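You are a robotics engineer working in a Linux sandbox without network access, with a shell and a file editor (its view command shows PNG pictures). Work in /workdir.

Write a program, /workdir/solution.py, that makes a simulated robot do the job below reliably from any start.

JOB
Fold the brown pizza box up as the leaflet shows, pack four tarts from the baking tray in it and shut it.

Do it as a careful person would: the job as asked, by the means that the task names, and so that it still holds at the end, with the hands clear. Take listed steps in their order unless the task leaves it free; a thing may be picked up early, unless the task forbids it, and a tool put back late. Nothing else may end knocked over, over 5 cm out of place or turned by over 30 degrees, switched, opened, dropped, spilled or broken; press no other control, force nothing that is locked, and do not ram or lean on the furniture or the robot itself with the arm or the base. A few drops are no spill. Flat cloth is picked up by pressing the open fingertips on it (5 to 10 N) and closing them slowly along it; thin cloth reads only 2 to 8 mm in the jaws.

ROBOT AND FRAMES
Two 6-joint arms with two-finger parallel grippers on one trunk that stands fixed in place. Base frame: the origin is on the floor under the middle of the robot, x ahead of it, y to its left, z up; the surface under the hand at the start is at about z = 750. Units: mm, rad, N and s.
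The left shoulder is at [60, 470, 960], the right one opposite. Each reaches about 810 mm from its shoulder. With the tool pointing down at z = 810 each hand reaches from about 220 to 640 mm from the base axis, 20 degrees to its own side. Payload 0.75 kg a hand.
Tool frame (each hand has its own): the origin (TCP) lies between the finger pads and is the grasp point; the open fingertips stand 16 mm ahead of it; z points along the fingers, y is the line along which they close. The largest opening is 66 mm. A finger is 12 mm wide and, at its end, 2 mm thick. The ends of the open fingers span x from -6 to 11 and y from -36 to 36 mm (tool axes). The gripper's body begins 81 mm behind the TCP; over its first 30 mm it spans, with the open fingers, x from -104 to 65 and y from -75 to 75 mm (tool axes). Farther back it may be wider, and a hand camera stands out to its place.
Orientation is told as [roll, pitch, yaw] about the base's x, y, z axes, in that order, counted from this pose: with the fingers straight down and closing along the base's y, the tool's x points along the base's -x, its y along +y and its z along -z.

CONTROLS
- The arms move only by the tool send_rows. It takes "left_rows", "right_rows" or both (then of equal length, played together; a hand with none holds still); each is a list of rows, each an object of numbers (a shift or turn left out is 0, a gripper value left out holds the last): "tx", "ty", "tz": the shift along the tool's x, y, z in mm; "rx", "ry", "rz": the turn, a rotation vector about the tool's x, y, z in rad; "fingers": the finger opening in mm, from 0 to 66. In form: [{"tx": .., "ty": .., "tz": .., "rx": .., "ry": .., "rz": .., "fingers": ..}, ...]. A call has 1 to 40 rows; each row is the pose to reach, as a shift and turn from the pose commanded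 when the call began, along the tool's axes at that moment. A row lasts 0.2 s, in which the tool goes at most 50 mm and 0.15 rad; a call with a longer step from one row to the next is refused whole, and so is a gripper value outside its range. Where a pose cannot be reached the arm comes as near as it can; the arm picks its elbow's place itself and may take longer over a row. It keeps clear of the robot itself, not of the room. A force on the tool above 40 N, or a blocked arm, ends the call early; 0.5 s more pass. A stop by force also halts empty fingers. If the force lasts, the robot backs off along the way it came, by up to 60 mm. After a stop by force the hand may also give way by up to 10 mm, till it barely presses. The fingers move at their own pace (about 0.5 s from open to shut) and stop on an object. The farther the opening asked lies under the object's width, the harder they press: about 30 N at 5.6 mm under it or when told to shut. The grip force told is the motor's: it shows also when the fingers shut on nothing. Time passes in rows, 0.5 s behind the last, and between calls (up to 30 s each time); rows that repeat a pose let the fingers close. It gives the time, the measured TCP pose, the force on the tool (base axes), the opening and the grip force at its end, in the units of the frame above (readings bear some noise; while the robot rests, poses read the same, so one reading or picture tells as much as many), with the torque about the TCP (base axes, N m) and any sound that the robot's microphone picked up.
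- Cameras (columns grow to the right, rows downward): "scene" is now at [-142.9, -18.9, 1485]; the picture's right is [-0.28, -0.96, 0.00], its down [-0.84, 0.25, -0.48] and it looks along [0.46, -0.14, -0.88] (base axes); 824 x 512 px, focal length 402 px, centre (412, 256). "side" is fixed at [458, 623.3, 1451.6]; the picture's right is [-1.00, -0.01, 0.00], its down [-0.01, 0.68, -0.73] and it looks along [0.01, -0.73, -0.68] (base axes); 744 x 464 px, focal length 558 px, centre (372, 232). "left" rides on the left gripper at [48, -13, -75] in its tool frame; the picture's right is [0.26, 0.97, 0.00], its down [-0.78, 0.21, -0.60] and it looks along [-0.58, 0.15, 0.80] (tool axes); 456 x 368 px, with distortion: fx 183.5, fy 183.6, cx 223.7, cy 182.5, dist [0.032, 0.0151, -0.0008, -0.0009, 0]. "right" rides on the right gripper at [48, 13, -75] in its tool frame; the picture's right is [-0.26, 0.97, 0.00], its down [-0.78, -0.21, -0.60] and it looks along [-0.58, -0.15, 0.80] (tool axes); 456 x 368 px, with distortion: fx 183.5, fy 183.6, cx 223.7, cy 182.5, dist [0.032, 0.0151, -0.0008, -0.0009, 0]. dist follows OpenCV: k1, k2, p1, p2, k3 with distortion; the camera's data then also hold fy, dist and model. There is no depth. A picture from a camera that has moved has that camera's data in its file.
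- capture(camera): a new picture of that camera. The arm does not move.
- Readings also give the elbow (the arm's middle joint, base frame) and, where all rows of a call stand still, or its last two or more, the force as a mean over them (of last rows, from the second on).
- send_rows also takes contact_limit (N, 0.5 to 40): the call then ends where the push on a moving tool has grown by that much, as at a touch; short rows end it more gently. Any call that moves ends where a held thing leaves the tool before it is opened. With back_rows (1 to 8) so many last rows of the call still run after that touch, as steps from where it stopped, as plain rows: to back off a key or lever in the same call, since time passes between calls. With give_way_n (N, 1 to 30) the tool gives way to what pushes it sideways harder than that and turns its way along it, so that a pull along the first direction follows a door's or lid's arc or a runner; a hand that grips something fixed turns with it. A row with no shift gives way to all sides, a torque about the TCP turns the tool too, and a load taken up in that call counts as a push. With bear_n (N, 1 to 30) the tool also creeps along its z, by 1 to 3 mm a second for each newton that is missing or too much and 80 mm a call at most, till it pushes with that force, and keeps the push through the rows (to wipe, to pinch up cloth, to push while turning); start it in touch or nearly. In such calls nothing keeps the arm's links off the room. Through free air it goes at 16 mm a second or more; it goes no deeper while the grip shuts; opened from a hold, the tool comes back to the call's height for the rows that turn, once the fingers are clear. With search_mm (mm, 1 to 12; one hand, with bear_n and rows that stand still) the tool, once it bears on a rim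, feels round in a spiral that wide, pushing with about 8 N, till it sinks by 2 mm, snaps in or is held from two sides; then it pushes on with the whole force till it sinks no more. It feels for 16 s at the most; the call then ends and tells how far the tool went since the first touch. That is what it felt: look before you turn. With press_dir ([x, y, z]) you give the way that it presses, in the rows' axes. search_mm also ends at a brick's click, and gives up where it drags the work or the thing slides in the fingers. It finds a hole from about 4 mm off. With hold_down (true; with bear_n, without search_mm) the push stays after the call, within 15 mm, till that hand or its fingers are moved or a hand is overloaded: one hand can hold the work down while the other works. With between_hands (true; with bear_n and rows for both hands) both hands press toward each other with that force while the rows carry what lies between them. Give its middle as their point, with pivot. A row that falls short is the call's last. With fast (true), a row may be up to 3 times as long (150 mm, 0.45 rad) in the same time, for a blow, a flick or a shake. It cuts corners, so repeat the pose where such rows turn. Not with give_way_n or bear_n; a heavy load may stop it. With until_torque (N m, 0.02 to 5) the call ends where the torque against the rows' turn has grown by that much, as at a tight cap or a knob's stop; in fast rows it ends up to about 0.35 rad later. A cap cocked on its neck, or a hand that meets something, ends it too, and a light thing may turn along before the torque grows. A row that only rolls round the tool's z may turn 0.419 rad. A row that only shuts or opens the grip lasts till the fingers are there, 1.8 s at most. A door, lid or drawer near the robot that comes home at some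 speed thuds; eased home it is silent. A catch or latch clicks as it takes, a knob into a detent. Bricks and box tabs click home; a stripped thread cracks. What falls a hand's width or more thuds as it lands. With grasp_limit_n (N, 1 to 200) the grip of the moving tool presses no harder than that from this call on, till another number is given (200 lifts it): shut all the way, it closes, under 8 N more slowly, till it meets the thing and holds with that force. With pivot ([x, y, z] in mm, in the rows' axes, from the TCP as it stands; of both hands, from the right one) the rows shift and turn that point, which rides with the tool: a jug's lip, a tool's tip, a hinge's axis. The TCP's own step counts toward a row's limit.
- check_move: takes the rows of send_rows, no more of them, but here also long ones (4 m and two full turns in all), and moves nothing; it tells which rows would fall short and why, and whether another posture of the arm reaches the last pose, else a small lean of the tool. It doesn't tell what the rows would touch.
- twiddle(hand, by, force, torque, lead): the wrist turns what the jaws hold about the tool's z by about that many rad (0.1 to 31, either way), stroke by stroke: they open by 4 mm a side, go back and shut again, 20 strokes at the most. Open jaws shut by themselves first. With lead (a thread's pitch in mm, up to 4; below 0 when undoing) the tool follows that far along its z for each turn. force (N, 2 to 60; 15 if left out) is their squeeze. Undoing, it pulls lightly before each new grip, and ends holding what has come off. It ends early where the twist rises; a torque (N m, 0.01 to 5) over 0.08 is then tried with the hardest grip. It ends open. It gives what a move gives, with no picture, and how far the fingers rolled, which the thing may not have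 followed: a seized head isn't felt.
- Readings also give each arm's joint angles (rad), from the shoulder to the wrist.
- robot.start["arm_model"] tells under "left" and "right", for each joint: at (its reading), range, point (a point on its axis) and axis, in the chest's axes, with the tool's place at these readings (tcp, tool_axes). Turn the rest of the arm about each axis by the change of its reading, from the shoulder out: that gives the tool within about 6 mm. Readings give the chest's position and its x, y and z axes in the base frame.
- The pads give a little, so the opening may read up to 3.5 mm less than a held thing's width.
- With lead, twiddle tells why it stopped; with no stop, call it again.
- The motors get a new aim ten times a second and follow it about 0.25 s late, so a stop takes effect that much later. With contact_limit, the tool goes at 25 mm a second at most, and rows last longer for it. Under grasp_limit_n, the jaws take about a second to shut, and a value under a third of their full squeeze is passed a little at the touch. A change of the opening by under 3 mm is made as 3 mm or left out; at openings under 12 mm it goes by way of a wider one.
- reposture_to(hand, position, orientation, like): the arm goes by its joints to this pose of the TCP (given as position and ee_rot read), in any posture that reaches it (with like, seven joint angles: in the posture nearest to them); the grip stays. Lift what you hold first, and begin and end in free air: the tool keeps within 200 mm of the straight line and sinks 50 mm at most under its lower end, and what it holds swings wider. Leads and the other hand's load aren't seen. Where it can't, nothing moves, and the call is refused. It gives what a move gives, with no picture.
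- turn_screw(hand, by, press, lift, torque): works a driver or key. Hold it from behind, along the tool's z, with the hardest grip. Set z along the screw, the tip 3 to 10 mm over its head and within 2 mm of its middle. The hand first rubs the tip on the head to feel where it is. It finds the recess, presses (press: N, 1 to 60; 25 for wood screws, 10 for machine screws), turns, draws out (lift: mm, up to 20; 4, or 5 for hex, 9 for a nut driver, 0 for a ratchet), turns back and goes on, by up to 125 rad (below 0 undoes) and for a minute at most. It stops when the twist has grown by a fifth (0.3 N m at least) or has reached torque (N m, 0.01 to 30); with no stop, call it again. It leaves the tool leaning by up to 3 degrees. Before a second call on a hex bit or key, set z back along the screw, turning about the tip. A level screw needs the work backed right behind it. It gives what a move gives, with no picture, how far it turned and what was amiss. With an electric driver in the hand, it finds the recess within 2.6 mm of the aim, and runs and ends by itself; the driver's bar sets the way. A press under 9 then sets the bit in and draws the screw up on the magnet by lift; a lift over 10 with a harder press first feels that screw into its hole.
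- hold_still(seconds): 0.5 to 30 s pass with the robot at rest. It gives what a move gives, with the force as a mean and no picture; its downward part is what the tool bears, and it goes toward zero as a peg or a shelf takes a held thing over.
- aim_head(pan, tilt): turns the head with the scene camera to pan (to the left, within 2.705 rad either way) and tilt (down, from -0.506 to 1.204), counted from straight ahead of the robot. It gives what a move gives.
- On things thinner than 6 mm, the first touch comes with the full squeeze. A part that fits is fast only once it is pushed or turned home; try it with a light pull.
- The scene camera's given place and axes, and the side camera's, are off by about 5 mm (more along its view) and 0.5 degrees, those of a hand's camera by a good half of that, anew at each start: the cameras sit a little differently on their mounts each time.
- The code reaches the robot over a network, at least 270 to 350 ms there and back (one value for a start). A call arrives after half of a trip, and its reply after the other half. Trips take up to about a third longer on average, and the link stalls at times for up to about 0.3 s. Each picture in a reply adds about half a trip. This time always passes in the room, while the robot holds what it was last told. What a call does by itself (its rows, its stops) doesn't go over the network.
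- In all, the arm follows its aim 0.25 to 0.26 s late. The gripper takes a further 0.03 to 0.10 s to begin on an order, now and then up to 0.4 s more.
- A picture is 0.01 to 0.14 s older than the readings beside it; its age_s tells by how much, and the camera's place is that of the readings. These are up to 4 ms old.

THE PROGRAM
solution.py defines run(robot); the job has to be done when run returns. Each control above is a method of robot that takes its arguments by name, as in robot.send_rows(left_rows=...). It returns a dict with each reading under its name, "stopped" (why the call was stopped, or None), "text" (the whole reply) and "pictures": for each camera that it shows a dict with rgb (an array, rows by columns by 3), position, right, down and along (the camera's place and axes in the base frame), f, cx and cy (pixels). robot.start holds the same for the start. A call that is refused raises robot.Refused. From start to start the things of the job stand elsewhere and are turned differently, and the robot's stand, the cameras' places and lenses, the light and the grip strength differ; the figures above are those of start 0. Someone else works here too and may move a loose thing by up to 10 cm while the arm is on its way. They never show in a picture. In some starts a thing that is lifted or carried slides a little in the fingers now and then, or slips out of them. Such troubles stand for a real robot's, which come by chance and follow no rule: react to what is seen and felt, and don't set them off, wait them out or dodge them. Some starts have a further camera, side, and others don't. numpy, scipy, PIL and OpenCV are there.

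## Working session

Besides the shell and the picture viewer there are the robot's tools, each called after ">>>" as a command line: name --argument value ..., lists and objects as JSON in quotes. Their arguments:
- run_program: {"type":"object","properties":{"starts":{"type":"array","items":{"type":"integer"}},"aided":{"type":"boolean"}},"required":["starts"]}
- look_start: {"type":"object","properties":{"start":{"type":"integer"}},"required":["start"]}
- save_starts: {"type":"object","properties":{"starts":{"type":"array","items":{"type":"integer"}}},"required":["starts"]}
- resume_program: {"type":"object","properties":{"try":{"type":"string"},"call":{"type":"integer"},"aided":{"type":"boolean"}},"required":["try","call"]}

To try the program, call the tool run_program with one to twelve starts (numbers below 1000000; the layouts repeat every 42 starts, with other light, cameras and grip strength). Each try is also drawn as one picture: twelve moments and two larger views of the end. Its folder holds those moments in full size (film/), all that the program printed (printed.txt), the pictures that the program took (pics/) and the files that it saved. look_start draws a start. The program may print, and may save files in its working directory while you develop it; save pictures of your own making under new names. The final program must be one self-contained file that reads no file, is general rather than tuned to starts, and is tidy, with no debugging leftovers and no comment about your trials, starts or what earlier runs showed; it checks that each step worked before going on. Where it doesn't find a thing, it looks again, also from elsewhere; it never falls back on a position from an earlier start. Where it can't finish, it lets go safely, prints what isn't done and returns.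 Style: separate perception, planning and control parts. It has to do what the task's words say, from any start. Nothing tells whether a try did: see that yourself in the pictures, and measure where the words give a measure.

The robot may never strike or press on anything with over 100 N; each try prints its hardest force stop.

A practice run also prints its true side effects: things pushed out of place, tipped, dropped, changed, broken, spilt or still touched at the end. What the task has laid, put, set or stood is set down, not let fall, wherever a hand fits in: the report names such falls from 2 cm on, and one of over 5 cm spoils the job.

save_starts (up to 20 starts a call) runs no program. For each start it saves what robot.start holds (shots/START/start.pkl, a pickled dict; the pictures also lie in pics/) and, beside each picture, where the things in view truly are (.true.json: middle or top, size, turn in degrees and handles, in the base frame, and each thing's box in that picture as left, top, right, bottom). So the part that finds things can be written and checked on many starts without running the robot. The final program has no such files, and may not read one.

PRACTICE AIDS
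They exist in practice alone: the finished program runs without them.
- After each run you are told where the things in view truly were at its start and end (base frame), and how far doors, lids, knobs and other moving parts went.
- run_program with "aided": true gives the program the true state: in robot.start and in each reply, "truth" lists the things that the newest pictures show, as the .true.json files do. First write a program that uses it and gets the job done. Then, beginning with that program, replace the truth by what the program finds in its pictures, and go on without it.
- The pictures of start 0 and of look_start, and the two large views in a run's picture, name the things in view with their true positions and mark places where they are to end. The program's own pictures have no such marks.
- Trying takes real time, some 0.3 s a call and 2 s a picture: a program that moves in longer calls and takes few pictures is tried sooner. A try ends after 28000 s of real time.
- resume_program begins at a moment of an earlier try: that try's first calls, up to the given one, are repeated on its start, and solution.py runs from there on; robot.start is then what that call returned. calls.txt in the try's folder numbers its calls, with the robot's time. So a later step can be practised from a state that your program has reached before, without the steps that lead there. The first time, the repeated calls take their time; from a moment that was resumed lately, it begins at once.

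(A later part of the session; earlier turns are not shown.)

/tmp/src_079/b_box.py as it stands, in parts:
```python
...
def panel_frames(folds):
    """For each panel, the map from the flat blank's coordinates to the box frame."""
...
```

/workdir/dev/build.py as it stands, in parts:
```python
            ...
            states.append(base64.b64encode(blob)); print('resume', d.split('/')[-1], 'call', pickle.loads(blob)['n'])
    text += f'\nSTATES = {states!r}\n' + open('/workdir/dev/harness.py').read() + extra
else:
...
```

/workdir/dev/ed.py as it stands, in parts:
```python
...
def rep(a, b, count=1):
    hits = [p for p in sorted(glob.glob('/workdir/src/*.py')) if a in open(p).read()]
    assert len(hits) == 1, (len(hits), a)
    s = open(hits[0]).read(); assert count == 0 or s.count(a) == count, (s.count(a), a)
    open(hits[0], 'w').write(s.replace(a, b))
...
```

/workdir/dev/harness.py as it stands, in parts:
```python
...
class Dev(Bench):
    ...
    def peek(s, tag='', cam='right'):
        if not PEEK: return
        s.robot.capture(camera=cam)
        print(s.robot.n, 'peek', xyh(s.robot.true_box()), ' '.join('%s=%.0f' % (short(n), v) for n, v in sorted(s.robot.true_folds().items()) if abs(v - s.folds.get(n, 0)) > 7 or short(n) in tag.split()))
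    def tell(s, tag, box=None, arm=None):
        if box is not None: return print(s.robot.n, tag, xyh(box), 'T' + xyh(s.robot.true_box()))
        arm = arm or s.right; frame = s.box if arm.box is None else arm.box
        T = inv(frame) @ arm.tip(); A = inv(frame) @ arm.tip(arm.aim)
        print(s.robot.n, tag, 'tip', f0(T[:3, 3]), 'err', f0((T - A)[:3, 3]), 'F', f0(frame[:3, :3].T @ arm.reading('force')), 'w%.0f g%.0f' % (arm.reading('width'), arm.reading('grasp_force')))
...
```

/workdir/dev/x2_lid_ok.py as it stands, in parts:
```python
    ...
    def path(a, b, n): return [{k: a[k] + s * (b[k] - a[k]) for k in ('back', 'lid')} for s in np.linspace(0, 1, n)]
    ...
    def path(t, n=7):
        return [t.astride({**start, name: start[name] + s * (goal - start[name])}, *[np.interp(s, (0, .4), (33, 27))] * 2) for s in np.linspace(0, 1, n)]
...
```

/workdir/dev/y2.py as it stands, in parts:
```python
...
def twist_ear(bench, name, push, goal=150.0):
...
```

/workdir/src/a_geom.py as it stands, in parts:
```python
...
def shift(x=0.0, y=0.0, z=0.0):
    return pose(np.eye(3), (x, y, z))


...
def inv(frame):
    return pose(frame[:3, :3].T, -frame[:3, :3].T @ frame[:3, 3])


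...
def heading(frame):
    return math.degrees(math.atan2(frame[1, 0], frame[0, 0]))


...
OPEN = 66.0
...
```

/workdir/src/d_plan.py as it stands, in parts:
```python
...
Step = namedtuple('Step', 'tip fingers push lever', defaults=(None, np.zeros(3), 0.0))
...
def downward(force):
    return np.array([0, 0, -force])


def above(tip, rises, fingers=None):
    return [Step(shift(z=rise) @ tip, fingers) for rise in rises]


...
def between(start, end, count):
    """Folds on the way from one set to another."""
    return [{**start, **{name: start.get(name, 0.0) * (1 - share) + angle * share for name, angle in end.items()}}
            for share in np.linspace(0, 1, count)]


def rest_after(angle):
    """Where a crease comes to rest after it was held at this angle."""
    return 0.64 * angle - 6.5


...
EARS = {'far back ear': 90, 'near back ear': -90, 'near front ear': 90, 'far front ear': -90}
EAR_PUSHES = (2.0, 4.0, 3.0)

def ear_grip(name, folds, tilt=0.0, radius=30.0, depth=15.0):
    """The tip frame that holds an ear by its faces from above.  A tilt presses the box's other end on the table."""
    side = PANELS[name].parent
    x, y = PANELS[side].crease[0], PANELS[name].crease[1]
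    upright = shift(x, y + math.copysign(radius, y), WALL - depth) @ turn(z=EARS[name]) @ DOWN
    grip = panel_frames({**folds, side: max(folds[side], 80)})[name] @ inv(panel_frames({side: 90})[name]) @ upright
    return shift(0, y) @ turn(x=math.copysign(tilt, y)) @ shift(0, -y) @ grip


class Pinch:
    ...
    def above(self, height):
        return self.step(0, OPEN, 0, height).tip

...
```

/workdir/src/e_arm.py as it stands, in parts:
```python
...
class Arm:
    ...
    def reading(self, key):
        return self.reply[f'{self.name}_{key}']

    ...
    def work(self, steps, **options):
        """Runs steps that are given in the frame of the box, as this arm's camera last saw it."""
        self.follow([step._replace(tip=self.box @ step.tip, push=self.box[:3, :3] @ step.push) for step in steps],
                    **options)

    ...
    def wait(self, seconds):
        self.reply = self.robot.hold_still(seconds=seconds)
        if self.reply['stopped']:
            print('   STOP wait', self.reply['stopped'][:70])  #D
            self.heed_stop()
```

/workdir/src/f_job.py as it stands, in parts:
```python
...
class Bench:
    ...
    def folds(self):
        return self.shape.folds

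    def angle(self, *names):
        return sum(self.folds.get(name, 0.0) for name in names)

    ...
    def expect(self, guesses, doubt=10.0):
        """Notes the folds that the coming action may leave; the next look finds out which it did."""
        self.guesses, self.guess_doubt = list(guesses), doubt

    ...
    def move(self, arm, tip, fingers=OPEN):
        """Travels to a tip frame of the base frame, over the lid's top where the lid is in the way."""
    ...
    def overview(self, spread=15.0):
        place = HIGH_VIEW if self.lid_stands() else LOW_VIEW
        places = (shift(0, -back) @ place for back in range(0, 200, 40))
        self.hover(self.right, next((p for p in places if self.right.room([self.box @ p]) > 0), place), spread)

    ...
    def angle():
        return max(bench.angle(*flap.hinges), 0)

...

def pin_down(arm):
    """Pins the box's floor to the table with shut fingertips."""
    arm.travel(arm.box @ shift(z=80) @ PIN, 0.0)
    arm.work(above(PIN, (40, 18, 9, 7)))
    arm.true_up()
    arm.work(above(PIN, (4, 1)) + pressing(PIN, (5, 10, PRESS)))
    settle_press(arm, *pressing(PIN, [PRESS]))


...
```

```bash
cd /workdir; grep -h "^EAR" runs/080_start*/out.txt | sort -k3,3 -k2,2 | cut -c1-140; echo; for f in runs/081_start*/out.txt; do grep -h "^EAR" $f | sed "s|^|$(basename $(dirname $f)|cut -d_ -f2) |"; done | sort -k4,4 -k3,3 | cut -c1-170
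```

```text
EAR fbe v0 from 0 slips [-7 -7 -7] ear 144 side 84 z [751.0] F [-4 -2 6] w2.1
EAR fbe v0 from 0 slips [-8 -12 -15] ear 135 side 86 z [752.0] F [-3 -0 1] w2.1
EAR fbe v0 from 0 slips [-9 -10 -10] ear 140 side 86 z [751.0] F [-5 0 4] w2.0
EAR ffe v0 from 0 slips [3 3 3] ear 147 side 84 z [751.0] F [-4 -1 2] w2.0
EAR ffe v0 from 0 slips [4 4 5] ear 146 side 85 z [751.0] F [-3 -2 3] w2.2
EAR nbe v0 from 0 slips [0 0 0] ear 150 side 72 z [751.0] F [2 1 0] w0.0
EAR nbe v0 from 0 slips [1 1 1] ear 148 side 82 z [751.0] F [3 -0 1] w2.1
EAR nbe v0 from 0 slips [2 2 3] ear 147 side 82 z [751.0] F [3 1 2] w2.2
EAR nbe v0 from 0 slips [4 5 6] ear 144 side 85 z [752.0] F [1 0 -0] w2.2
EAR nbe v0 from 0 slips [4 5 6] ear 144 side 85 z [752.0] F [2 -0 -0] w2.2
EAR nbe v0 from 45 slips [0 -1 -1] ear 138 side 69 z [751.0] F [3 -0 -2] w0.0
EAR nbe v0 from 51 slips [-1 0 0] ear 149 side 79 z [751.0] F [3 1 0] w2.1
EAR nfe v0 from 0 slips [-3 -4 -5] ear 145 side 83 z [751.0] F [2 3 0] w2.1
EAR nfe v0 from 0 slips [-4 -4 -4] ear 145 side 86 z [751.0] F [3 2 3] w2.3
EAR nfe v0 from 0 slips [-5 -9 -14] ear 136 side 80 z [752.0] F [4 2 2] w2.0
EAR nfe v0 from 77 slips [1 0 -1] ear 148 side 83 z [753.0] F [3 -1 4] w2.0
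EAR fbe v1 from 0 slips [0 0 -1] ear 149 side 86 z [752.0] F [-2 -0 2] w2.3
EAR fbe v1 from 0 slips [1 1 2] ear 150 side 86 z [751.0] F [-3 -1 4] w2.3
EAR ffe v1 from 0 slips [-1 -1 0] ear 151 side 85 z [751.0] F [-4 -3 3] w2.3
EAR ffe v1 from 0 slips [0 -1 0] ear 150 side 84 z [751.0] F [-3 -0 4] w2.3
EAR ffe v1 from 0 slips [2 1 20] ear 124 side 75 z [751.0] F [-5 -2 2] w2.3
EAR ffe v1 from 73 slips [-2 4 11] ear 138 side 76 z [752.0] F [-4 -2 2] w2.0
EAR nbe v1 from 0 slips [-1 -1 0] ear 147 side 81 z [751.0] F [2 0 2] w2.2
EAR nbe v1 from 0 slips [1 1 3] ear 147 side 91 z [752.0] F [3 1 1] w2.2
EAR nbe v1 from 0 slips [3 5 7] ear 143 side 88 z [752.0] F [1 -0 2] w2.5
EAR nfe v1 from 0 slips [0 -1 -1] ear 149 side 82 z [751.0] F [2 2 2] w2.2
EAR nfe v1 from 0 slips [0 -1 0] ear 149 side 85 z [751.0] F [2 3 2] w2.6
EAR nfe v1 from 0 slips [0 0 -1] ear 149 side 85 z [751.0] F [2 2 1] w2.3
EAR nfe v1 from 0 slips [1 0 -1] ear 148 side 81 z [752.0] F [2 2 -1] w2.2
EAR fbe v2 from 0 slips [0 1 1] ear 150 side 87 z [751.0] F [-3 -1 5] w2.6
EAR fbe v2 from 0 slips [1 0 -3] ear 147 side 87 z [752.0] F [-3 0 2] w3.0
EAR fbe v2 from 0 slips [1 1 1] ear 150 side 86 z [751.0] F [-1 -1 4] w2.6
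EAR ffe v2 from 0 slips [-1 -1 1] ear 148 side 81 z [752.0] F [-6 -1 1] w2.2
EAR ffe v2 from 0 slips [-1 -1 1] ear 150 side 82 z [752.0] F [-4 -1 1] w2.2
EAR ffe v2 from 0 slips [-1 -2 0] ear 149 side 83 z [751.0] F [-3 -2 4] w2.1
EAR ffe v2 from 0 slips [0 -1 0] ear 149 side 81 z [751.0] F [-2 -0 5] w2.2
EAR ffe v2 from 77 slips [-1 -1 0] ear 151 side 82 z [751.0] F [-3 -0 3] w2.2
EAR ffe v2 from 78 slips [-1 -1 0] ear 150 side 79 z [752.0] F [-6 -1 2] w2.1
EAR nbe v2 from 0 slips [-1 -1 0] ear 150 side 82 z [752.0] F [2 1 -1] w2.3
EAR nbe v2 from 0 slips [-2 -2 -1] ear 150 side 84 z [751.0] F [1 0 2] w2.3
EAR nfe v2 from 0 slips [-1 0 1] ear 150 side 82 z [751.0] F [2 1 3] w2.1
EAR nfe v2 from 0 slips [0 -22 -69] ear 80 side 92 z [751.0] F [3 1 1] w2.4
EAR nfe v2 from 0 slips [1 1 1] ear 150 side 88 z [751.0] F [2 1 4] w3.5
EAR nfe v2 from 76 slips [2 2 3] ear 153 side 84 z [751.0] F [2 2 6] w2.5
EAR fbe v3 from 0 slips [0 0 0] ear 150 side 85 z [751.0] F [-4 -2 4] w2.3
EAR fbe v3 from 0 slips [0 0 1] ear 150 side 85 z [751.0] F [-3 -1 6] w2.5
EAR fbe v3 from 0 slips [1 1 0] ear 149 side 84 z [751.0] F [-3 -0 4] w2.4
EAR fbe v3 from 0 slips [1 1 1] ear 150 side 85 z [752.0] F [-3 -1 3] w2.2
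EAR ffe v3 from 0 slips [0 0 1] ear 148 side 83 z [751.0] F [-3 0 4] w2.2
EAR ffe v3 from 0 slips [2 1 23] ear 124 side 78 z [751.0] F [-3 -1 4] w2.2
EAR ffe v3 from 71 slips [-2 -1 3] ear 146 side 77 z [751.0] F [-2 -1 4] w2.0
EAR nbe v3 from 0 slips [0 0 0] ear 149 side 86 z [751.0] F [1 -1 6] w2.9
EAR nbe v3 from 0 slips [0 0 1] ear 146 side 87 z [751.0] F [1 -1 6] w2.6
EAR nbe v3 from 0 slips [2 3 5] ear 146 side 88 z [752.0] F [1 -1 3] w3.3
EAR nfe v3 from 0 slips [0 0 0] ear 149 side 86 z [751.0] F [1 2 4] w2.3
EAR nfe v3 from 0 slips [0 0 0] ear 150 side 88 z [751.0] F [0 2 4] w3.1

start109 EAR fbe v0 from 0 side 85(83) 1/-1/78 1/49/78 1/100/80 1/126/82 0/150/78 0/151/77 1/88/74
start25 EAR fbe v0 from 0 side 84(83) 0/-1/77 1/50/77 1/101/79 2/126/81 1/151/78 1/151/78 2/89/74
start3 EAR fbe v0 from 0 side 86(83) 0/0/79 1/51/79 2/102/80 2/127/82 1/151/79 1/152/78 2/89/76
start5 EAR fbe v0 from 0 side 84(83) 0/0/77 1/50/77 1/100/79 0/125/80 -1/149/80 -1/149/79 0/87/78
start67 EAR fbe v0 from 0 side 85(83) 0/0/79 0/50/78 0/101/80 1/126/82 0/151/77 0/151/77 1/88/73
start131 EAR nbe v0 from 0 side 82(79) 0/-2/72 4/45/74 4/95/78 5/120/81 5/144/82 5/144/82 5/84/78
start18 EAR nbe v0 from 0 side 82(83) 0/-0/76 0/50/76 -1/101/78 -1/126/80 0/151/76 0/151/76 0/89/72
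start65 EAR nbe v0 from 0 side 88(85) 0/-0/81 0/51/84 0/100/86 0/125/88 2/149/82 2/150/82 1/86/79
start89 EAR nbe v0 from 0 side 84(81) 0/-1/74 1/48/76 2/98/79 2/122/81 4/147/78 4/147/78 3/86/78
start23 EAR nfe v0 from 0 side 89(80) -1/-2/81 -1/49/82 0/100/84 0/126/86 -1/150/82 -1/150/82 1/83/82
start47 EAR nfe v0 from 0 side 80(78) -1/-2/73 -2/48/72 -1/99/73 0/125/74 -1/146/72 -1/146/71 0/74/68
start107 EAR fbe v1 from 0 side 82(80) -0/-0/76 1/50/77 0/100/79 1/126/80 -1/150/74 -1/151/74 0/88/71
start23 EAR ffe v1 from 0 side 79(76) 0/0/73 0/51/74 -1/102/76 -1/128/78 1/151/73 1/152/72 -1/88/71
start47 EAR ffe v1 from 0 side 83(80) 1/-0/78 2/48/78 1/99/80 7/117/77 18/130/72 17/131/71 17/66/71
start109 EAR nbe v1 from -0 side 88(80) 0/87/80 0/87/80 0/122/83 -1/128/82 -1/148/78 -1/148/77 -4/90/82
start109 EAR nbe v1 from 0 side 88(85) 1/-0/83 1/49/84 1/100/86 2/124/88 3/148/84 3/148/82 2/87/80
start109 EAR nbe v1 from 45 side 87(82) -2/47/84 -1/101/85 -1/126/87 1/150/81 1/151/80 0/89/78
start25 EAR nbe v1 from 0 side 85(85) 0/-1/80 0/50/80 0/101/83 -1/126/86 0/150/82 0/150/81 -1/84/79
start3 EAR nbe v1 from 0 side 88(80) 0/81/80 0/93/81 -1/124/82 -1/139/80 -1/154/75 -1/154/75 -3/92/82
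start3 EAR nbe v1 from 0 side 88(85) 1/-0/83 2/48/84 1/99/86 1/125/88 2/149/82 2/149/81 1/81/80
start5 EAR nbe v1 from 0 side 86(82) 0/-3/77 1/47/80 3/96/83 3/120/85 5/144/82 5/146/81 4/85/79
start67 EAR nbe v1 from 0 side 88(80) 0/84/80 0/88/81 -1/119/82 -1/133/82 -1/145/81 -1/146/80 -4/88/84
start67 EAR nbe v1 from 0 side 88(85) 1/-1/84 1/48/85 1/99/87 1/124/90 2/147/85 2/148/84 1/84/80
start67 EAR nbe v1 from 45 side 88(84) -2/46/84 -2/102/85 -2/127/88 -1/151/86 -1/151/85 -2/88/81
start131 EAR nfe v1 from 0 side 81(78) 0/0/77 -1/50/76 0/101/78 1/127/81 0/150/73 0/150/73 1/81/72
start18 EAR nfe v1 from 0 side 82(72) -1/-1/75 -1/49/78 -1/100/80 0/126/83 -2/150/76 -2/150/75 0/80/72
start65 EAR nfe v1 from 0 side 88(79) -2/-3/82 -2/48/84 -2/98/87 -1/124/90 -3/148/84 -3/148/84 -1/82/81
start89 EAR nfe v1 from 0 side 83(78) 0/0/78 -1/50/78 0/102/80 1/127/82 1/151/75 1/151/74 2/87/71
start23 EAR fbe v2 from 0 side 81(80) 0/-1/75 -3/47/76 -4/96/79 -4/121/81 -3/147/80 -3/147/80 -2/79/76
start47 EAR fbe v2 from 0 side 86(82) 0/0/80 -2/48/83 -6/94/83 -7/118/86 -7/143/89 -7/143/89 -6/84/80
start131 EAR ffe v2 from 0 side 82(78) 1/-1/77 3/47/76 2/99/77 10/113/75 22/125/70 22/127/69 22/61/69
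start65 EAR ffe v2 from 0 side 81(74) 1/0/76 1/49/76 2/99/77 2/125/79 2/148/75 2/148/75 0/81/71
start89 EAR ffe v2 from 0 side 82(79) 1/-1/78 2/47/78 2/98/78 4/119/75 17/130/71 17/130/70 17/65/70
start107 EAR nbe v2 from 0 side 82(84) 1/-2/77 4/46/79 5/96/81 4/122/83 11/138/74 11/138/74 11/67/72
start107 EAR nbe v2 from 0 side 83(72) -1/65/85 -1/81/84 -2/101/85 -2/108/85 -2/115/89 -2/115/89 -3/81/85
start109 EAR nfe v2 from 0 side 87(78) -1/-2/80 -2/48/83 -2/99/86 -1/124/88 -2/148/86 -2/148/84 0/80/81
start25 EAR nfe v2 from 0 side 84(79) 0/-1/79 -2/48/81 -3/97/83 -3/122/85 -3/147/80 -3/148/79 -2/74/76
start3 EAR nfe v2 from 0 side 88(82) -0/-1/82 -2/49/85 -3/98/86 -3/123/88 -4/147/84 -4/147/84 -2/79/82
start5 EAR nfe v2 from 0 side 85(79) 0/-0/79 -2/49/79 -2/99/80 -1/125/82 -1/147/77 -2/147/77 -1/72/75
start67 EAR nfe v2 from 0 side 87(81) -1/-2/81 -2/48/83 -2/98/84 -2/123/86 -9/140/82 -9/140/83 -8/66/82
start131 EAR fbe v3 from 0 side 85(83) 0/-1/83 -2/35/80 -5/87/81 -7/113/80 -8/146/80 -8/146/80 -7/83/78
start18 EAR fbe v3 from 0 side 84(82) 0/-0/82 -7/31/81 -8/84/81 -9/110/81 -10/145/80 -10/146/80 -8/76/78
start65 EAR fbe v3 from 0 side 83(82) 0/-1/81 -4/37/79 -5/89/80 -5/116/80 -5/150/77 -5/150/77 -4/75/74
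start89 EAR fbe v3 from 0 side 85(83) 0/-1/82 -4/32/80 -7/83/81 -8/109/81 -9/142/80 -9/143/80 -8/77/79
start109 EAR ffe v3 from 0 side 82(74) 0/-0/74 4/36/77 3/90/79 3/118/79 3/148/74 3/149/73 2/79/73
start3 EAR ffe v3 from 0 side 82(76) 0/-2/76 1/36/76 1/91/77 1/118/77 1/149/74 1/149/74 -1/80/73
start5 EAR ffe v3 from 0 side 81(78) 1/0/78 3/32/77 3/88/78 12/102/73 19/128/65 19/128/65 19/66/68
start67 EAR ffe v3 from 0 side 82(73) 0/0/73 1/38/75 1/92/76 1/119/76 5/145/74 4/145/74 3/80/74
start23 EAR nbe v3 from 0 side 88(86) 0/-7/86 5/36/84 6/86/85 7/112/85 7/146/83 7/146/82 7/74/80
start47 EAR nbe v3 from 0 side 81(81) 0/-4/76 1/35/76 6/88/78 7/112/79 9/147/82 9/148/82 8/86/78
start107 EAR nfe v3 from 0 side 88(85) -1/-4/84 -2/36/83 -2/90/83 -2/117/83 -2/150/80 -2/150/80 0/81/80
```

```bash
cd /workdir; cat dev/ed.py; sed -n 318,330p src/f_job.py; cat dev/ears.py; cat dev/tr.sh; cat /tmp/fin.py
```

```text
import glob
def rep(a, b, count=1):
    hits = [p for p in sorted(glob.glob('/workdir/src/*.py')) if a in open(p).read()]
    assert len(hits) == 1, (len(hits), a)
    s = open(hits[0]).read(); assert count == 0 or s.count(a) == count, (s.count(a), a)
    open(hits[0], 'w').write(s.replace(a, b))
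def between(a, b, new):
    hits = [p for p in sorted(glob.glob('/workdir/src/*.py')) if a in open(p).read()]
    assert len(hits) == 1, (len(hits), a)
    s = open(hits[0]).read(); i = s.index(a); j = s.index(b, i + 1) if b else len(s)
    open(hits[0], 'w').write(s[:i] + new + s[j:])
        misses += not lifted and angle() < before + 4
    raise Failure(f'the {name} does not stay up')


def twist_ear(bench, name, push, goal=150.0):
    """Takes an ear by its faces, twists it past its place, and lets go where it comes to rest.
    A light push keeps the box from turning along; what it does turn, the ear lacks."""
    def grip(angle):
        return ear_grip(name, {**bench.folds, name: angle})

    arm, start, rest = bench.right, bench.angle(name), rest_after(goal)
    bench.move(arm, arm.box @ shift(z=45) @ grip(start), 44.0)
    bench.expect({name: angle} for angle in (start, 45, rest))
"""ears.py RUN...: per ear twist, the box's true turn and shift and the ear's true rest."""
import sys,glob,re,numpy as np
for run in sys.argv[1:]:
  for d in sorted(glob.glob(f'/workdir/runs/{run}_start*'),key=lambda d:int(d.split('start')[1])):
    try: t=open(d+'/out.txt').read()
    except: continue
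    m=re.search(r'== stage 2(.*?)(== stage 3|== DONE|$)',t,re.S)
    if not m: continue
    pre=re.findall(r'T\[(-?\d+) (-?\d+) (-?\d+)\]',t[:m.start()]); last=np.array(pre[-1],float) if pre else None
    out=[];tw=None
    for l in m.group(1).split('\n'):
        if 'twisted' in l: tw=re.search(r'F \[(.*?)\]',l).group(1).split()[2]
        k=re.search(r'look.*T\[(-?\d+) (-?\d+) (-?\d+)\](.*)',l)
        if k:
            now=np.array(k.groups()[:3],float)
            if tw is not None and last is not None:
                e=re.findall(r'([nf][bf]e)=(-?\d+)\((-?\d+|\?)\)',k.group(4))
                out.append('%s F%s %+.0f° %.0f'%(e[-1][0]+'='+e[-1][2] if e else '?',tw,now[2]-last[2],now[0])); tw=None
            last=now
    print(d.split('/')[-1],' | '.join(out))
#!/bin/bash
# tr.sh RUN: the troubles and the stages' first calls
for d in /workdir/runs/$1_start*; do echo "--- ${d##*start}: $(grep '== stage' $d/out.txt | sed -e 's/.*call \([0-9]*\) .*/\1/' | tr '\n' ' ')"; grep "TROUBLE\|FAILED\|GAVE\|DONE\|Traceback" $d/out.txt | sed -e 's/(the readings.*commanded//' -e 's/stopped in //' -e 's/([a-z]* hand): the force on the tool passed its limit//' -e 's/:[0-9]\{4\}//g' | cut -c1-150; done
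import glob, pickle, sys, re
for d in sorted(glob.glob(f'/workdir/runs/{sys.argv[1]}_*')):
    L = pickle.load(open(d + '/log.pkl', 'rb'))['looks']
    txt = open(d + '/out.txt').read()
    calls = {int(m[1]): int(m[2]) for m in re.finditer(r'== stage (\d) .* call (\d+)', txt)}
    def last(name, upto):
        v = [l['truth'][name] for l in L if l['n'] <= upto and name in l['truth']]
        return '%3.0f' % v[-1] if v else '  ?'
    def est(name, upto): return '%3.0f' % [l['after'][1].get(name, 0) for l in L if l['n'] <= upto][-1]
    c = calls.get(8, 9999)
    print(d.split('_')[-1], 'pre', ' '.join(f'{n[:1]+n.split()[-1][:1]}={last(n, c)}({est(n, c).strip()})' for n in ('near wing', 'far wing', 'flap', 'back', 'lid')), ' end', ' '.join(f'{n[:1]+n.split()[-1][:1]}={last(n, 9999)}({est(n, 9999).strip()})' for n in ('near wing', 'far wing', 'flap', 'back', 'lid')), 'shuts', txt.count(' lowered '), 'tips', txt.count(' tipped '))
```

```bash
cd /workdir; cat > /tmp/e1.py <<'EOF'
import sys; sys.path.insert(0,'/workdir/dev')
from ed import *
between('def twist_ear(', 'def pin_down(', '''def twist_ear(bench, name, push, goal=150.0):
    """Takes an ear by its faces, twists it past its place, and lets go where it comes to rest.
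    A light push and tilt keep the box from turning along; what it does turn, the ear lacks."""
    def grip(angle, tilted=False):
        tilt = np.interp(angle, (start, start + 15, goal), EAR_TILTS) if tilted else 0.0
        return ear_grip(name, bench.folds | {name: angle}, tilt)

    arm, start, rest = bench.right, bench.angle(name), rest_after(goal)
    bench.move(arm, arm.box @ shift(z=45) @ grip(start), 44.0)
    bench.expect({name: angle} for angle in (start, 45, rest))
    arm.work(above(grip(start), (20, 5, 0, 0)) + [Step(grip(start), 0.0)], grasp_limit_n=20)
    arm.work([Step(grip(angle, True), None, downward(push)) for angle in np.linspace(start, goal, 20)[1:]])
    bench.tell('twisted'); bench.peek()  #D
    arm.wait(4)
    held, before = arm.reading('width') > 1, bench.box
    arm.work([Step(grip(angle, True)) for angle in np.linspace(goal, rest, 8)[1:]] + [Step(grip(rest, True), 24.0)]
             + above(grip(rest), (0, 10)) + above(grip(rest), (30, 55), OPEN))
    if held:
        bench.expect([{name: angle} for angle in ((start, rest - 3) if start < 40 else (rest - 3,))], 2)
    bench.overview()
    likely = max(rest_after(goal - abs(heading(inv(before) @ bench.box))) - 3, start)
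    if held and abs(bench.angle(name) - likely) > 6:
        bench.expect([{name: likely}], 2)
        bench.overview(2)


''')
rep("EAR_PUSHES = (2.0, 4.0, 3.0)", "EAR_PUSHES, EAR_TILTS = (3.0, 4.0, 2.0), (0.0, 1.5, 3.5)")
rep("side: max(folds[side], 80)})", "side: np.clip(folds[side], 80, 84)})")
EOF
python3 /tmp/e1.py; grep -n "np.clip(folds" src/d_plan.py | awk '{print length($0)}'; python3 dev/build.py dev PEEK=False && python3 dev/dry.py 5 | tail -5; cat dev/build.py
```

```text
128
08:16
5 sim time 1160
"""build.py: the final program.  build.py dev [extra.py] [RUN_startN:stage ...] [NAME=VALUE ...]: with the harness."""
import sys, glob, base64, pickle, py_compile, time, re
text = ''.join(open(p).read() for p in sorted(glob.glob('/workdir/src/*.py')))
if len(sys.argv) > 1:
    states, extra = [], ''
    for a in sys.argv[2:]:
        if a.endswith('.py'): extra += open(a).read()
        elif '=' in a: extra += a + '\n'
        else:
            run, name = a.split(':'); d = glob.glob(f'/workdir/runs/{run}')[0]; blob = open(f'{d}/state_{name}.pkl', 'rb').read()
            states.append(base64.b64encode(blob)); print('resume', d.split('/')[-1], 'call', pickle.loads(blob)['n'])
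    text += f'\nSTATES = {states!r}\n' + open('/workdir/dev/harness.py').read() + extra
else:
    text = ''.join(l for l in text.splitlines(True) if not l.rstrip().endswith('#D'))
open('/workdir/solution.py', 'w').write(text)
py_compile.compile('/workdir/solution.py', doraise=True); print(time.strftime('%H:%M'))
```

```bash
cd /workdir; cat > /tmp/e1.py <<'EOF'
import sys; sys.path.insert(0,'/workdir/dev')
from ed import *
rep("""    grip = panel_frames({**folds, side: np.clip(folds[side], 80, 84)})[name] @ inv(panel_frames({side: 90})[name]) @ upright
""", """    ear = panel_frames(folds | {side: np.clip(folds[side], 80, 84)})[name]
    grip = ear @ inv(panel_frames({side: 90})[name]) @ upright
""")
EOF
python3 /tmp/e1.py; python3 dev/build.py dev PEEK=False && python3 dev/dry.py 5 | tail -5; grep -n "MAX_TROUBLES\|^PEEK\|^LAST" dev/harness.py | head
```

```text
08:16
5 sim time 1160
67:        if s.troubles >= MAX_TROUBLES: raise KeyboardInterrupt
72:PEEK, MAX_TROUBLES, LAST = True, 4, 99
```

>>> run_program --starts '[25,23,151,60,149,64,61,173,72,68,63,69]' --aided true

```text
start 25: the program ran to its end; ended at 1634 s after 636 calls; force stops 0; side effects: none; picture: runs/082_start25/film.png
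truly, at the start (base frame, mm): brown pizza box middle [513.0, -271.0, 751.0], turned 178.0 degrees; tart middle [557.0, 89.0, 764.0], turned 121.0 degrees; brown pizza box inside top [513.0, -273.0, 753.0], turned 178.0 degrees; tart middle [517.0, 16.0, 764.0], turned 21.0 degrees; tart middle [443.0, 57.0, 764.0], turned -29.0 degrees; tart middle [484.0, 130.0, 764.0], turned 71.0 degrees; brown pizza box right side middle [402.0, -267.0, 751.0], turned to 0.0 degrees (shut 90.0, open 0.0); baking tray middle [500.0, 73.0, 754.0], turned -29.0 degrees; brown pizza box right back ear middle [398.0, -382.0, 751.0], turned to 0.0 degrees (shut 90.0, open 0.0); brown pizza box right front ear middle [407.0, -150.0, 751.0], turned to -0.0 degrees (shut 90.0, open 0.0); brown pizza box front wall middle [517.0, -155.0, 751.0], turned to -0.0 degrees (shut 90.0, open 0.0); brown pizza box back wall middle [509.0, -387.0, 751.0], turned to -0.0 degrees (shut 90.0, open 0.0); brown pizza box wall top middle [518.0, -128.0, 751.0], turned to -0.0 degrees (shut 90.0, open 0.0); brown pizza box inner wall middle [519.0, -101.0, 751.0], turned to 0.0 degrees (shut 90.0, open 0.0); brown pizza box left side middle [624.0, -275.0, 751.0], turned to 0.0 degrees (shut 90.0, open 0.0); brown pizza box right lid wing middle [404.0, -497.0, 751.0], turned to 0.0 degrees (shut 90.0, open 0.0)
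truly, at the end (base frame, mm): brown pizza box middle [402.0, -206.0, 751.0], turned 179.0 degrees; tart middle [373.0, -232.0, 763.0], turned -50.0 degrees; brown pizza box inside top [402.0, -207.0, 753.0], turned 179.0 degrees; tart middle [429.0, -236.0, 763.0], turned 89.0 degrees; tart middle [435.0, -170.0, 763.0], turned 42.0 degrees; tart middle [373.0, -168.0, 763.0], turned 91.0 degrees; red towel middle [466.0, 390.0, 771.0], its own corners [[496.0, 440.0, 751.0], [510.0, 327.0, 751.0], [464.0, 352.0, 787.0], [439.0, 496.0, 751.0]], 27% lying open; brown pizza box right back ear middle [341.0, -293.0, 775.0], turned to 89.5 degrees (shut 90.0, open 0.0); brown pizza box back wall middle [400.0, -298.0, 776.0], turned to 88.0 degrees (shut 90.0, open 0.0); brown pizza box left back ear middle [460.0, -295.0, 776.0], turned to 89.4 degrees (shut 90.0, open 0.0)
truly, parts that move: brown pizza box right side turns from 90 (shut) to 0 (open) degrees: 0 at the start, 0 to 143.4 on the way, 90.3 at the end; brown pizza box right back ear turns from 90 (shut) to 0 (open) degrees: 0 at the start, -20.2 to 148.7 on the way, 89.5 at the end; brown pizza box right front ear turns from 90 (shut) to 0 (open) degrees: -0 at the start, -20.3 to 149.3 on the way, 89.6 at the end; brown pizza box front wall turns from 90 (shut) to 0 (open) degrees: -0 at the start, -0.4 to 90.6 on the way, 89.5 at the end; brown pizza box back wall turns from 90 (shut) to 0 (open) degrees: -0 at the start, -1.1 to 91.3 on the way, 88 at the end; brown pizza box wall top turns from 90 (shut) to 0 (open) degrees: -0 at the start, -0.1 to 95.1 on the way, 91.4 at the end; brown pizza box inner wall turns from 90 (shut) to 0 (open) degrees: 0 at the start, -0.1 to 154.5 on the way, 89.1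 at the end; brown pizza box left side turns from 90 (shut) to 0 (open) degrees: 0 at the start, 0 to 138.8 on the way, 89.5 at the end

start 23: the program ran to its end; ended at 1500 s after 608 calls; force stops 2, the hardest at 43 N; side effects: none; picture: runs/082_start23/film.png
truly, at the start (base frame, mm): brown pizza box middle [430.0, -298.0, 751.0], turned -163.0 degrees; tart middle [455.0, 122.0, 764.0], turned 34.0 degrees; brown pizza box inside top [431.0, -299.0, 753.0], turned -163.0 degrees; tart middle [378.0, 87.0, 764.0], turned -66.0 degrees; tart middle [413.0, 10.0, 764.0], turned -16.0 degrees; tart middle [489.0, 45.0, 764.0], turned 84.0 degrees; brown pizza box right front ear middle [290.0, -219.0, 751.0], turned to -0.0 degrees (shut 90.0, open 0.0); brown pizza box front wall middle [396.0, -187.0, 751.0], turned to -0.0 degrees (shut 90.0, open 0.0); brown pizza box wall top middle [387.0, -161.0, 751.0], turned to -0.0 degrees (shut 90.0, open 0.0); brown pizza box right side middle [325.0, -331.0, 751.0], turned to 0.0 degrees (shut 90.0, open 0.0); brown pizza box inner wall middle [379.0, -136.0, 751.0], turned to 0.0 degrees (shut 90.0, open 0.0); baking tray middle [434.0, 66.0, 754.0], turned -66.0 degrees; brown pizza box left front ear middle [500.0, -153.0, 751.0], turned to -0.0 degrees (shut 90.0, open 0.0); brown pizza box left side middle [536.0, -265.0, 751.0], turned to 0.0 degrees (shut 90.0, open 0.0); brown pizza box right back ear middle [359.0, -441.0, 751.0], turned to 0.0 degrees (shut 90.0, open 0.0); brown pizza box back wall middle [465.0, -408.0, 751.0], turned to -0.0 degrees (shut 90.0, open 0.0)
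truly, at the end (base frame, mm): brown pizza box middle [354.0, -203.0, 751.0], turned 179.0 degrees; tart middle [321.0, -232.0, 763.0], turned -26.0 degrees; brown pizza box inside top [354.0, -205.0, 753.0], turned 179.0 degrees; tart middle [384.0, -232.0, 763.0], turned -33.0 degrees; tart middle [388.0, -167.0, 763.0], turned 21.0 degrees; tart middle [326.0, -165.0, 763.0], turned -32.0 degrees; red towel middle [416.0, 390.0, 771.0], its own corners [[446.0, 441.0, 751.0], [460.0, 327.0, 751.0], [414.0, 352.0, 787.0], [389.0, 496.0, 751.0]], 27% lying open; brown pizza box right back ear middle [293.0, -291.0, 775.0], turned to 89.4 degrees (shut 90.0, open 0.0); brown pizza box back wall middle [352.0, -296.0, 776.0], turned to 87.4 degrees (shut 90.0, open 0.0); brown pizza box left back ear middle [412.0, -293.0, 776.0], turned to 89.4 degrees (shut 90.0, open 0.0); baking tray middle [434.0, 66.0, 754.0], turned -66.0 degrees
truly, parts that move: brown pizza box right front ear turns from 90 (shut) to 0 (open) degrees: -0 at the start, -21.6 to 149.1 on the way, 89.6 at the end; brown pizza box front wall turns from 90 (shut) to 0 (open) degrees: -0 at the start, -0.2 to 90.5 on the way, 89.4 at the end; brown pizza box wall top turns from 90 (shut) to 0 (open) degrees: -0 at the start, -0 to 95.1 on the way, 92 at the end; brown pizza box right side turns from 90 (shut) to 0 (open) degrees: 0 at the start, 0 to 143.9 on the way, 90 at the end; brown pizza box inner wall turns from 90 (shut) to 0 (open) degrees: 0 at the start, -0.1 to 155.1 on the way, 88 at the end; brown pizza box left front ear turns from 90 (shut) to 0 (open) degrees: -0 at the start, -2.3 to 151.7 on the way, 89.6 at the end; brown pizza box left side turns from 90 (shut) to 0 (open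) degrees: 0 at the start, 0 to 136 on the way, 89.5 at the end; brown pizza box right back ear turns from 90 (shut) to 0 (open) degrees: 0 at the start, -21.6 to 148 on the way, 89.4 at the end

start 151: the program ran to its end; ended at 1230 s after 522 calls; force stops 0; side effects: tart box on the floor; picture: runs/082_start151/film.png
truly, at the start (base frame, mm): brown pizza box middle [513.0, -271.0, 751.0], turned 178.0 degrees; tart middle [557.0, 89.0, 764.0], turned 121.0 degrees; brown pizza box inside top [513.0, -273.0, 753.0], turned 178.0 degrees; tart middle [517.0, 16.0, 764.0], turned 21.0 degrees; tart middle [443.0, 57.0, 764.0], turned -29.0 degrees; tart middle [484.0, 130.0, 764.0], turned 71.0 degrees; brown pizza box right side middle [402.0, -267.0, 751.0], turned to 0.0 degrees (shut 90.0, open 0.0); brown pizza box right back ear middle [398.0, -382.0, 751.0], turned to 0.0 degrees (shut 90.0, open 0.0); brown pizza box right front ear middle [407.0, -150.0, 751.0], turned to -0.0 degrees (shut 90.0, open 0.0); brown pizza box back wall middle [509.0, -387.0, 751.0], turned to -0.0 degrees (shut 90.0, open 0.0); brown pizza box front wall middle [517.0, -155.0, 751.0], turned to -0.0 degrees (shut 90.0, open 0.0); baking tray middle [500.0, 73.0, 754.0], turned -29.0 degrees; brown pizza box wall top middle [518.0, -128.0, 751.0], turned to -0.0 degrees (shut 90.0, open 0.0); brown pizza box right lid wing middle [404.0, -497.0, 751.0], turned to 0.0 degrees (shut 90.0, open 0.0); brown pizza box inner wall middle [519.0, -101.0, 751.0], turned to 0.0 degrees (shut 90.0, open 0.0); brown pizza box left side middle [624.0, -275.0, 751.0], turned to 0.0 degrees (shut 90.0, open 0.0)
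truly, at the end (base frame, mm): brown pizza box middle [393.0, -146.0, 1.0], turned -46.0 degrees; tart middle [557.0, 89.0, 764.0], turned 121.0 degrees; brown pizza box inside top [394.0, -145.0, 3.0], turned -46.0 degrees; tart middle [517.0, 16.0, 764.0], turned 21.0 degrees; tart middle [443.0, 57.0, 764.0], turned -29.0 degrees; tart middle [484.0, 130.0, 764.0], turned 71.0 degrees; red towel middle [466.0, 390.0, 771.0], its own corners [[496.0, 440.0, 751.0], [510.0, 327.0, 751.0], [464.0, 352.0, 787.0], [439.0, 496.0, 751.0]], 27% lying open
truly, parts that move: brown pizza box right side turns from 90 (shut) to 0 (open) degrees: 0 at the start, 0 to 147 on the way, 89.3 at the end; brown pizza box right back ear turns from 90 (shut) to 0 (open) degrees: 0 at the start, -28.7 to 149.6 on the way, 86.5 at the end; brown pizza box right front ear turns from 90 (shut) to 0 (open) degrees: -0 at the start, -28.7 to 149.1 on the way, 89.6 at the end; brown pizza box back wall turns from 90 (shut) to 0 (open) degrees: -0 at the start, -0.5 to 90 on the way, 33.4 at the end; brown pizza box front wall turns from 90 (shut) to 0 (open) degrees: -0 at the start, -0.9 to 90.6 on the way, 89.4 at the end; brown pizza box wall top turns from 90 (shut) to 0 (open) degrees: -0 at the start, -0 to 91 on the way, 82.1 at the end; brown pizza box right lid wing turns from 90 (shut) to 0 (open) degrees: 0 at the start, 0 to 0.1 on the way, 0.1 at the end; brown pizza box inner wall turns from 90 (shut) to 0 (open) degrees: 0 at the start, -0.1 to 137.5 on the way, 96.9 at the end

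start 60: the program ran to its end; ended at 1284 s after 488 calls; force stops 1, the hardest at 40 N; side effects: none; picture: runs/082_start60/film.png
truly, at the start (base frame, mm): brown pizza box middle [503.0, -144.0, 751.0], turned -171.0 degrees; tart middle [506.0, 162.0, 764.0], turned -18.0 degrees; brown pizza box inside top [503.0, -146.0, 753.0], turned -171.0 degrees; tart middle [488.0, 244.0, 764.0], turned -118.0 degrees; tart middle [570.0, 262.0, 764.0], turned -168.0 degrees; tart middle [588.0, 180.0, 764.0], turned -68.0 degrees; brown pizza box right front ear middle [376.0, -45.0, 751.0], turned to -0.0 degrees (shut 90.0, open 0.0); brown pizza box right side middle [393.0, -161.0, 751.0], turned to 0.0 degrees (shut 90.0, open 0.0); brown pizza box front wall middle [485.0, -30.0, 751.0], turned to -0.0 degrees (shut 90.0, open 0.0); brown pizza box wall top middle [481.0, -3.0, 751.0], turned to -0.0 degrees (shut 90.0, open 0.0); brown pizza box right back ear middle [411.0, -275.0, 751.0], turned to 0.0 degrees (shut 90.0, open 0.0); brown pizza box inner wall middle [477.0, 24.0, 751.0], turned to 0.0 degrees (shut 90.0, open 0.0); brown pizza box back wall middle [520.0, -259.0, 751.0], turned to -0.0 degrees (shut 90.0, open 0.0); brown pizza box left front ear middle [594.0, -11.0, 751.0], turned to -0.0 degrees (shut 90.0, open 0.0); brown pizza box left side middle [612.0, -127.0, 751.0], turned to 0.0 degrees (shut 90.0, open 0.0); brown pizza box right lid wing middle [438.0, -386.0, 751.0], turned to 0.0 degrees (shut 90.0, open 0.0)
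truly, at the end (base frame, mm): brown pizza box middle [392.0, -194.0, 751.0], turned -179.0 degrees; tart middle [506.0, 162.0, 764.0], turned -18.0 degrees; brown pizza box inside top [392.0, -196.0, 753.0], turned -179.0 degrees; tart middle [488.0, 244.0, 764.0], turned -118.0 degrees; tart middle [570.0, 262.0, 764.0], turned -168.0 degrees; tart middle [588.0, 180.0, 764.0], turned -68.0 degrees; brown pizza box lid flap middle [394.0, -345.0, 965.0], turned to 54.5 degrees (shut 90.0, open 0.0); brown pizza box lid middle [394.0, -341.0, 866.0], turned to 40.5 degrees (shut 90.0, open 0.0); brown pizza box right lid wing middle [311.0, -325.0, 873.0], turned to 87.6 degrees (shut 90.0, open 0.0); brown pizza box left lid wing middle [476.0, -323.0, 873.0], turned to 87.5 degrees (shut 90.0, open 0.0); red towel middle [466.0, 490.0, 771.0], its own corners [[496.0, 540.0, 751.0], [510.0, 427.0, 751.0], [464.0, 452.0, 787.0], [439.0, 596.0, 751.0]], 27% lying open; brown pizza box right back ear middle [334.0, -285.0, 775.0], turned to 86.8 degrees (shut 90.0, open 0.0); brown pizza box back wall middle [393.0, -305.0, 766.0], turned to 37.8 degrees (shut 90.0, open 0.0); brown pizza box left back ear middle [453.0, -283.0, 776.0], turned to 87.4 degrees (shut 90.0, open 0.0); brown pizza box right side middle [306.0, -195.0, 776.0], turned to 90.1 degrees (shut 90.0, open 0.0); brown pizza box left side middle [479.0, -193.0, 776.0], turned to 89.5 degrees (shut 90.0, open 0.0)
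truly, parts that move: brown pizza box right front ear turns from 90 (shut) to 0 (open) degrees: -0 at the start, -23.1 to 149.9 on the way, 89.6 at the end; brown pizza box right side turns from 90 (shut) to 0 (open) degrees: 0 at the start, 0 to 144.4 on the way, 90.1 at the end; brown pizza box front wall turns from 90 (shut) to 0 (open) degrees: -0 at the start, -0.2 to 90.6 on the way, 89.4 at the end; brown pizza box wall top turns from 90 (shut) to 0 (open) degrees: -0 at the start, -0 to 95.1 on the way, 92.8 at the end; brown pizza box right back ear turns from 90 (shut) to 0 (open) degrees: 0 at the start, -23.1 to 148.9 on the way, 86.8 at the end; brown pizza box inner wall turns from 90 (shut) to 0 (open) degrees: 0 at the start, 0 to 154.9 on the way, 86.4 at the end; brown pizza box back wall turns from 90 (shut) to 0 (open) degrees: -0 at the start, -3.2 to 89 on the way, 37.8 at the end; brown pizza box left front ear turns from 90 (shut) to 0 (open) degrees: -0 at the start, -5.3 to 148.1 on the way, 89.6 at the end

start 149: the program ran to its end; ended at 1842 s after 769 calls; force stops 2, the hardest at 40 N; side effects: none; picture: runs/082_start149/film.png
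truly, at the start (base frame, mm): brown pizza box middle [430.0, -298.0, 751.0], turned -163.0 degrees; tart middle [455.0, 122.0, 764.0], turned 34.0 degrees; brown pizza box inside top [431.0, -299.0, 753.0], turned -163.0 degrees; tart middle [378.0, 87.0, 764.0], turned -66.0 degrees; tart middle [413.0, 10.0, 764.0], turned -16.0 degrees; tart middle [489.0, 45.0, 764.0], turned 84.0 degrees; baking tray middle [434.0, 66.0, 754.0], turned -66.0 degrees; brown pizza box front wall middle [396.0, -187.0, 751.0], turned to -0.0 degrees (shut 90.0, open 0.0); brown pizza box right front ear middle [290.0, -219.0, 751.0], turned to -0.0 degrees (shut 90.0, open 0.0); brown pizza box wall top middle [387.0, -161.0, 751.0], turned to -0.0 degrees (shut 90.0, open 0.0); brown pizza box inner wall middle [379.0, -136.0, 751.0], turned to 0.0 degrees (shut 90.0, open 0.0); brown pizza box right side middle [325.0, -331.0, 751.0], turned to 0.0 degrees (shut 90.0, open 0.0); brown pizza box left front ear middle [500.0, -153.0, 751.0], turned to -0.0 degrees (shut 90.0, open 0.0); brown pizza box left side middle [536.0, -265.0, 751.0], turned to 0.0 degrees (shut 90.0, open 0.0); red towel middle [416.0, 390.0, 771.0], its own corners [[446.0, 441.0, 751.0], [460.0, 327.0, 751.0], [414.0, 352.0, 787.0], [389.0, 496.0, 751.0]], 27% lying open; brown pizza box back wall middle [465.0, -408.0, 751.0], turned to -0.0 degrees (shut 90.0, open 0.0)
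truly, at the end (base frame, mm): brown pizza box middle [373.0, -216.0, 751.0], turned -179.0 degrees; tart middle [341.0, -244.0, 763.0], turned -24.0 degrees; brown pizza box inside top [373.0, -217.0, 753.0], turned -179.0 degrees; tart middle [406.0, -246.0, 763.0], turned 18.0 degrees; tart middle [402.0, -183.0, 763.0], turned 70.0 degrees; tart middle [340.0, -181.0, 763.0], turned 17.0 degrees; red towel middle [416.0, 390.0, 771.0], its own corners [[446.0, 441.0, 751.0], [460.0, 327.0, 751.0], [414.0, 352.0, 787.0], [389.0, 496.0, 751.0]], 27% lying open; brown pizza box right back ear middle [315.0, -305.0, 775.0], turned to 89.4 degrees (shut 90.0, open 0.0); brown pizza box back wall middle [374.0, -308.0, 776.0], turned to 87.4 degrees (shut 90.0, open 0.0); brown pizza box left back ear middle [434.0, -303.0, 776.0], turned to 89.4 degrees (shut 90.0, open 0.0); brown pizza box lid middle [373.0, -223.0, 798.0], turned to 93.4 degrees (shut 90.0, open 0.0); brown pizza box right lid wing middle [290.0, -221.0, 780.0], turned to 87.9 degrees (shut 90.0, open 0.0); baking tray middle [436.0, 64.0, 754.0], turned -65.0 degrees
truly, parts that move: brown pizza box front wall turns from 90 (shut) to 0 (open) degrees: -0 at the start, -0.2 to 90.6 on the way, 89.5 at the end; brown pizza box right front ear turns from 90 (shut) to 0 (open) degrees: -0 at the start, -17.5 to 149.4 on the way, 89.6 at the end; brown pizza box wall top turns from 90 (shut) to 0 (open) degrees: -0 at the start, -0.1 to 95.1 on the way, 91.3 at the end; brown pizza box inner wall turns from 90 (shut) to 0 (open) degrees: 0 at the start, -0.1 to 153.6 on the way, 89.3 at the end; brown pizza box right side turns from 90 (shut) to 0 (open) degrees: 0 at the start, 0 to 142.4 on the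 way, 90.4 at the end; brown pizza box left front ear turns from 90 (shut) to 0 (open) degrees: -0 at the start, -3.5 to 151 on the way, 89.6 at the end; brown pizza box left side turns from 90 (shut) to 0 (open) degrees: 0 at the start, 0 to 137 on the way, 89.5 at the end; brown pizza box back wall turns from 90 (shut) to 0 (open) degrees: -0 at the start, -2.4 to 91.1 on the way, 87.4 at the end

start 64: the program ran to its end; ended at 1633 s after 664 calls; force stops 0; side effects: none; picture: runs/082_start64/film.png
truly, at the start (base frame, mm): brown pizza box middle [324.0, -253.0, 751.0], turned 159.0 degrees; tart middle [325.0, 127.0, 764.0], turned 35.0 degrees; brown pizza box inside top [323.0, -254.0, 753.0], turned 159.0 degrees; tart middle [277.0, 196.0, 764.0], turned 135.0 degrees; tart middle [394.0, 175.0, 764.0], turned 85.0 degrees; tart middle [346.0, 244.0, 764.0], turned -175.0 degrees; baking tray middle [335.0, 186.0, 754.0], turned 35.0 degrees; brown pizza box front wall middle [366.0, -145.0, 751.0], turned to -0.0 degrees (shut 90.0, open 0.0); brown pizza box wall top middle [376.0, -119.0, 751.0], turned to -0.0 degrees (shut 90.0, open 0.0); brown pizza box right front ear middle [263.0, -103.0, 751.0], turned to -0.0 degrees (shut 90.0, open 0.0); brown pizza box right side middle [221.0, -213.0, 751.0], turned to 0.0 degrees (shut 90.0, open 0.0); brown pizza box inner wall middle [386.0, -94.0, 751.0], turned to 0.0 degrees (shut 90.0, open 0.0); brown pizza box left front ear middle [469.0, -183.0, 751.0], turned to -0.0 degrees (shut 90.0, open 0.0); brown pizza box left side middle [427.0, -293.0, 751.0], turned to 0.0 degrees (shut 90.0, open 0.0); brown pizza box back wall middle [282.0, -361.0, 751.0],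 turned to -0.0 degrees (shut 90.0, open 0.0); brown pizza box right back ear middle [179.0, -320.0, 751.0], turned to 0.0 degrees (shut 90.0, open 0.0)
truly, at the end (base frame, mm): brown pizza box middle [349.0, -197.0, 751.0], turned 176.0 degrees; tart middle [320.0, -220.0, 763.0], turned 16.0 degrees; tart middle [376.0, -225.0, 763.0], turned -154.0 degrees; tart middle [386.0, -162.0, 763.0], turned 55.0 degrees; tart middle [322.0, -160.0, 763.0], turned 152.0 degrees; red towel middle [316.0, 440.0, 771.0], its own corners [[346.0, 491.0, 751.0], [360.0, 377.0, 751.0], [314.0, 402.0, 787.0], [289.0, 546.0, 751.0]], 27% lying open; baking tray middle [335.0, 186.0, 754.0], turned 35.0 degrees; brown pizza box back wall middle [343.0, -289.0, 776.0], turned to 87.5 degrees (shut 90.0, open 0.0); brown pizza box left back ear middle [403.0, -289.0, 776.0], turned to 89.4 degrees (shut 90.0, open 0.0)
truly, parts that move: brown pizza box front wall turns from 90 (shut) to 0 (open) degrees: -0 at the start, -0.2 to 90.5 on the way, 89.4 at the end; brown pizza box wall top turns from 90 (shut) to 0 (open) degrees: -0 at the start, -0.1 to 95.1 on the way, 92.4 at the end; brown pizza box right front ear turns from 90 (shut) to 0 (open) degrees: -0 at the start, -17.4 to 149.9 on the way, 89.6 at the end; brown pizza box right side turns from 90 (shut) to 0 (open) degrees: 0 at the start, 0 to 142.4 on the way, 89.6 at the end; brown pizza box inner wall turns from 90 (shut) to 0 (open) degrees: 0 at the start, -0.1 to 144.4 on the way, 87 at the end; brown pizza box left front ear turns from 90 (shut) to 0 (open) degrees: -0 at the start, -5.6 to 148.2 on the way, 89.6 at the end; brown pizza box left side turns from 90 (shut) to 0 (open) degrees: 0 at the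 start, 0 to 138.4 on the way, 89.6 at the end; brown pizza box back wall turns from 90 (shut) to 0 (open) degrees: -0 at the start, -3.6 to 90.5 on the way, 87.5 at the end

start 61: the program ran to its end; ended at 1680 s after 660 calls; force stops 0; side effects: none; picture: runs/082_start61/film.png
truly, at the start (base frame, mm): brown pizza box middle [364.0, -155.0, 751.0], turned 165.0 degrees; tart middle [466.0, 161.0, 764.0], turned -20.0 degrees; brown pizza box inside top [364.0, -157.0, 753.0], turned 165.0 degrees; tart middle [516.0, 269.0, 764.0], turned 30.0 degrees; tart middle [437.0, 240.0, 764.0], turned -70.0 degrees; tart middle [545.0, 190.0, 764.0], turned 80.0 degrees; baking tray middle [491.0, 215.0, 754.0], turned -70.0 degrees; brown pizza box right side middle [257.0, -128.0, 751.0], turned to -0.0 degrees (shut 90.0, open 0.0); brown pizza box right front ear middle [286.0, -14.0, 751.0], turned to -0.0 degrees (shut 90.0, open 0.0); brown pizza box front wall middle [393.0, -43.0, 751.0], turned to -0.0 degrees (shut 90.0, open 0.0); brown pizza box wall top middle [400.0, -17.0, 751.0], turned to -0.0 degrees (shut 90.0, open 0.0); brown pizza box inner wall middle [407.0, 9.0, 751.0], turned to 0.0 degrees (shut 90.0, open 0.0); brown pizza box right back ear middle [228.0, -239.0, 751.0], turned to 0.0 degrees (shut 90.0, open 0.0); red towel middle [366.0, 490.0, 771.0], its own corners [[396.0, 541.0, 751.0], [410.0, 427.0, 751.0], [364.0, 452.0, 787.0], [339.0, 596.0, 751.0]], 27% lying open; brown pizza box back wall middle [335.0, -268.0, 751.0], turned to -0.0 degrees (shut 90.0, open 0.0); brown pizza box left side middle [471.0, -183.0, 751.0], turned to 0.0 degrees (shut 90.0, open 0.0)
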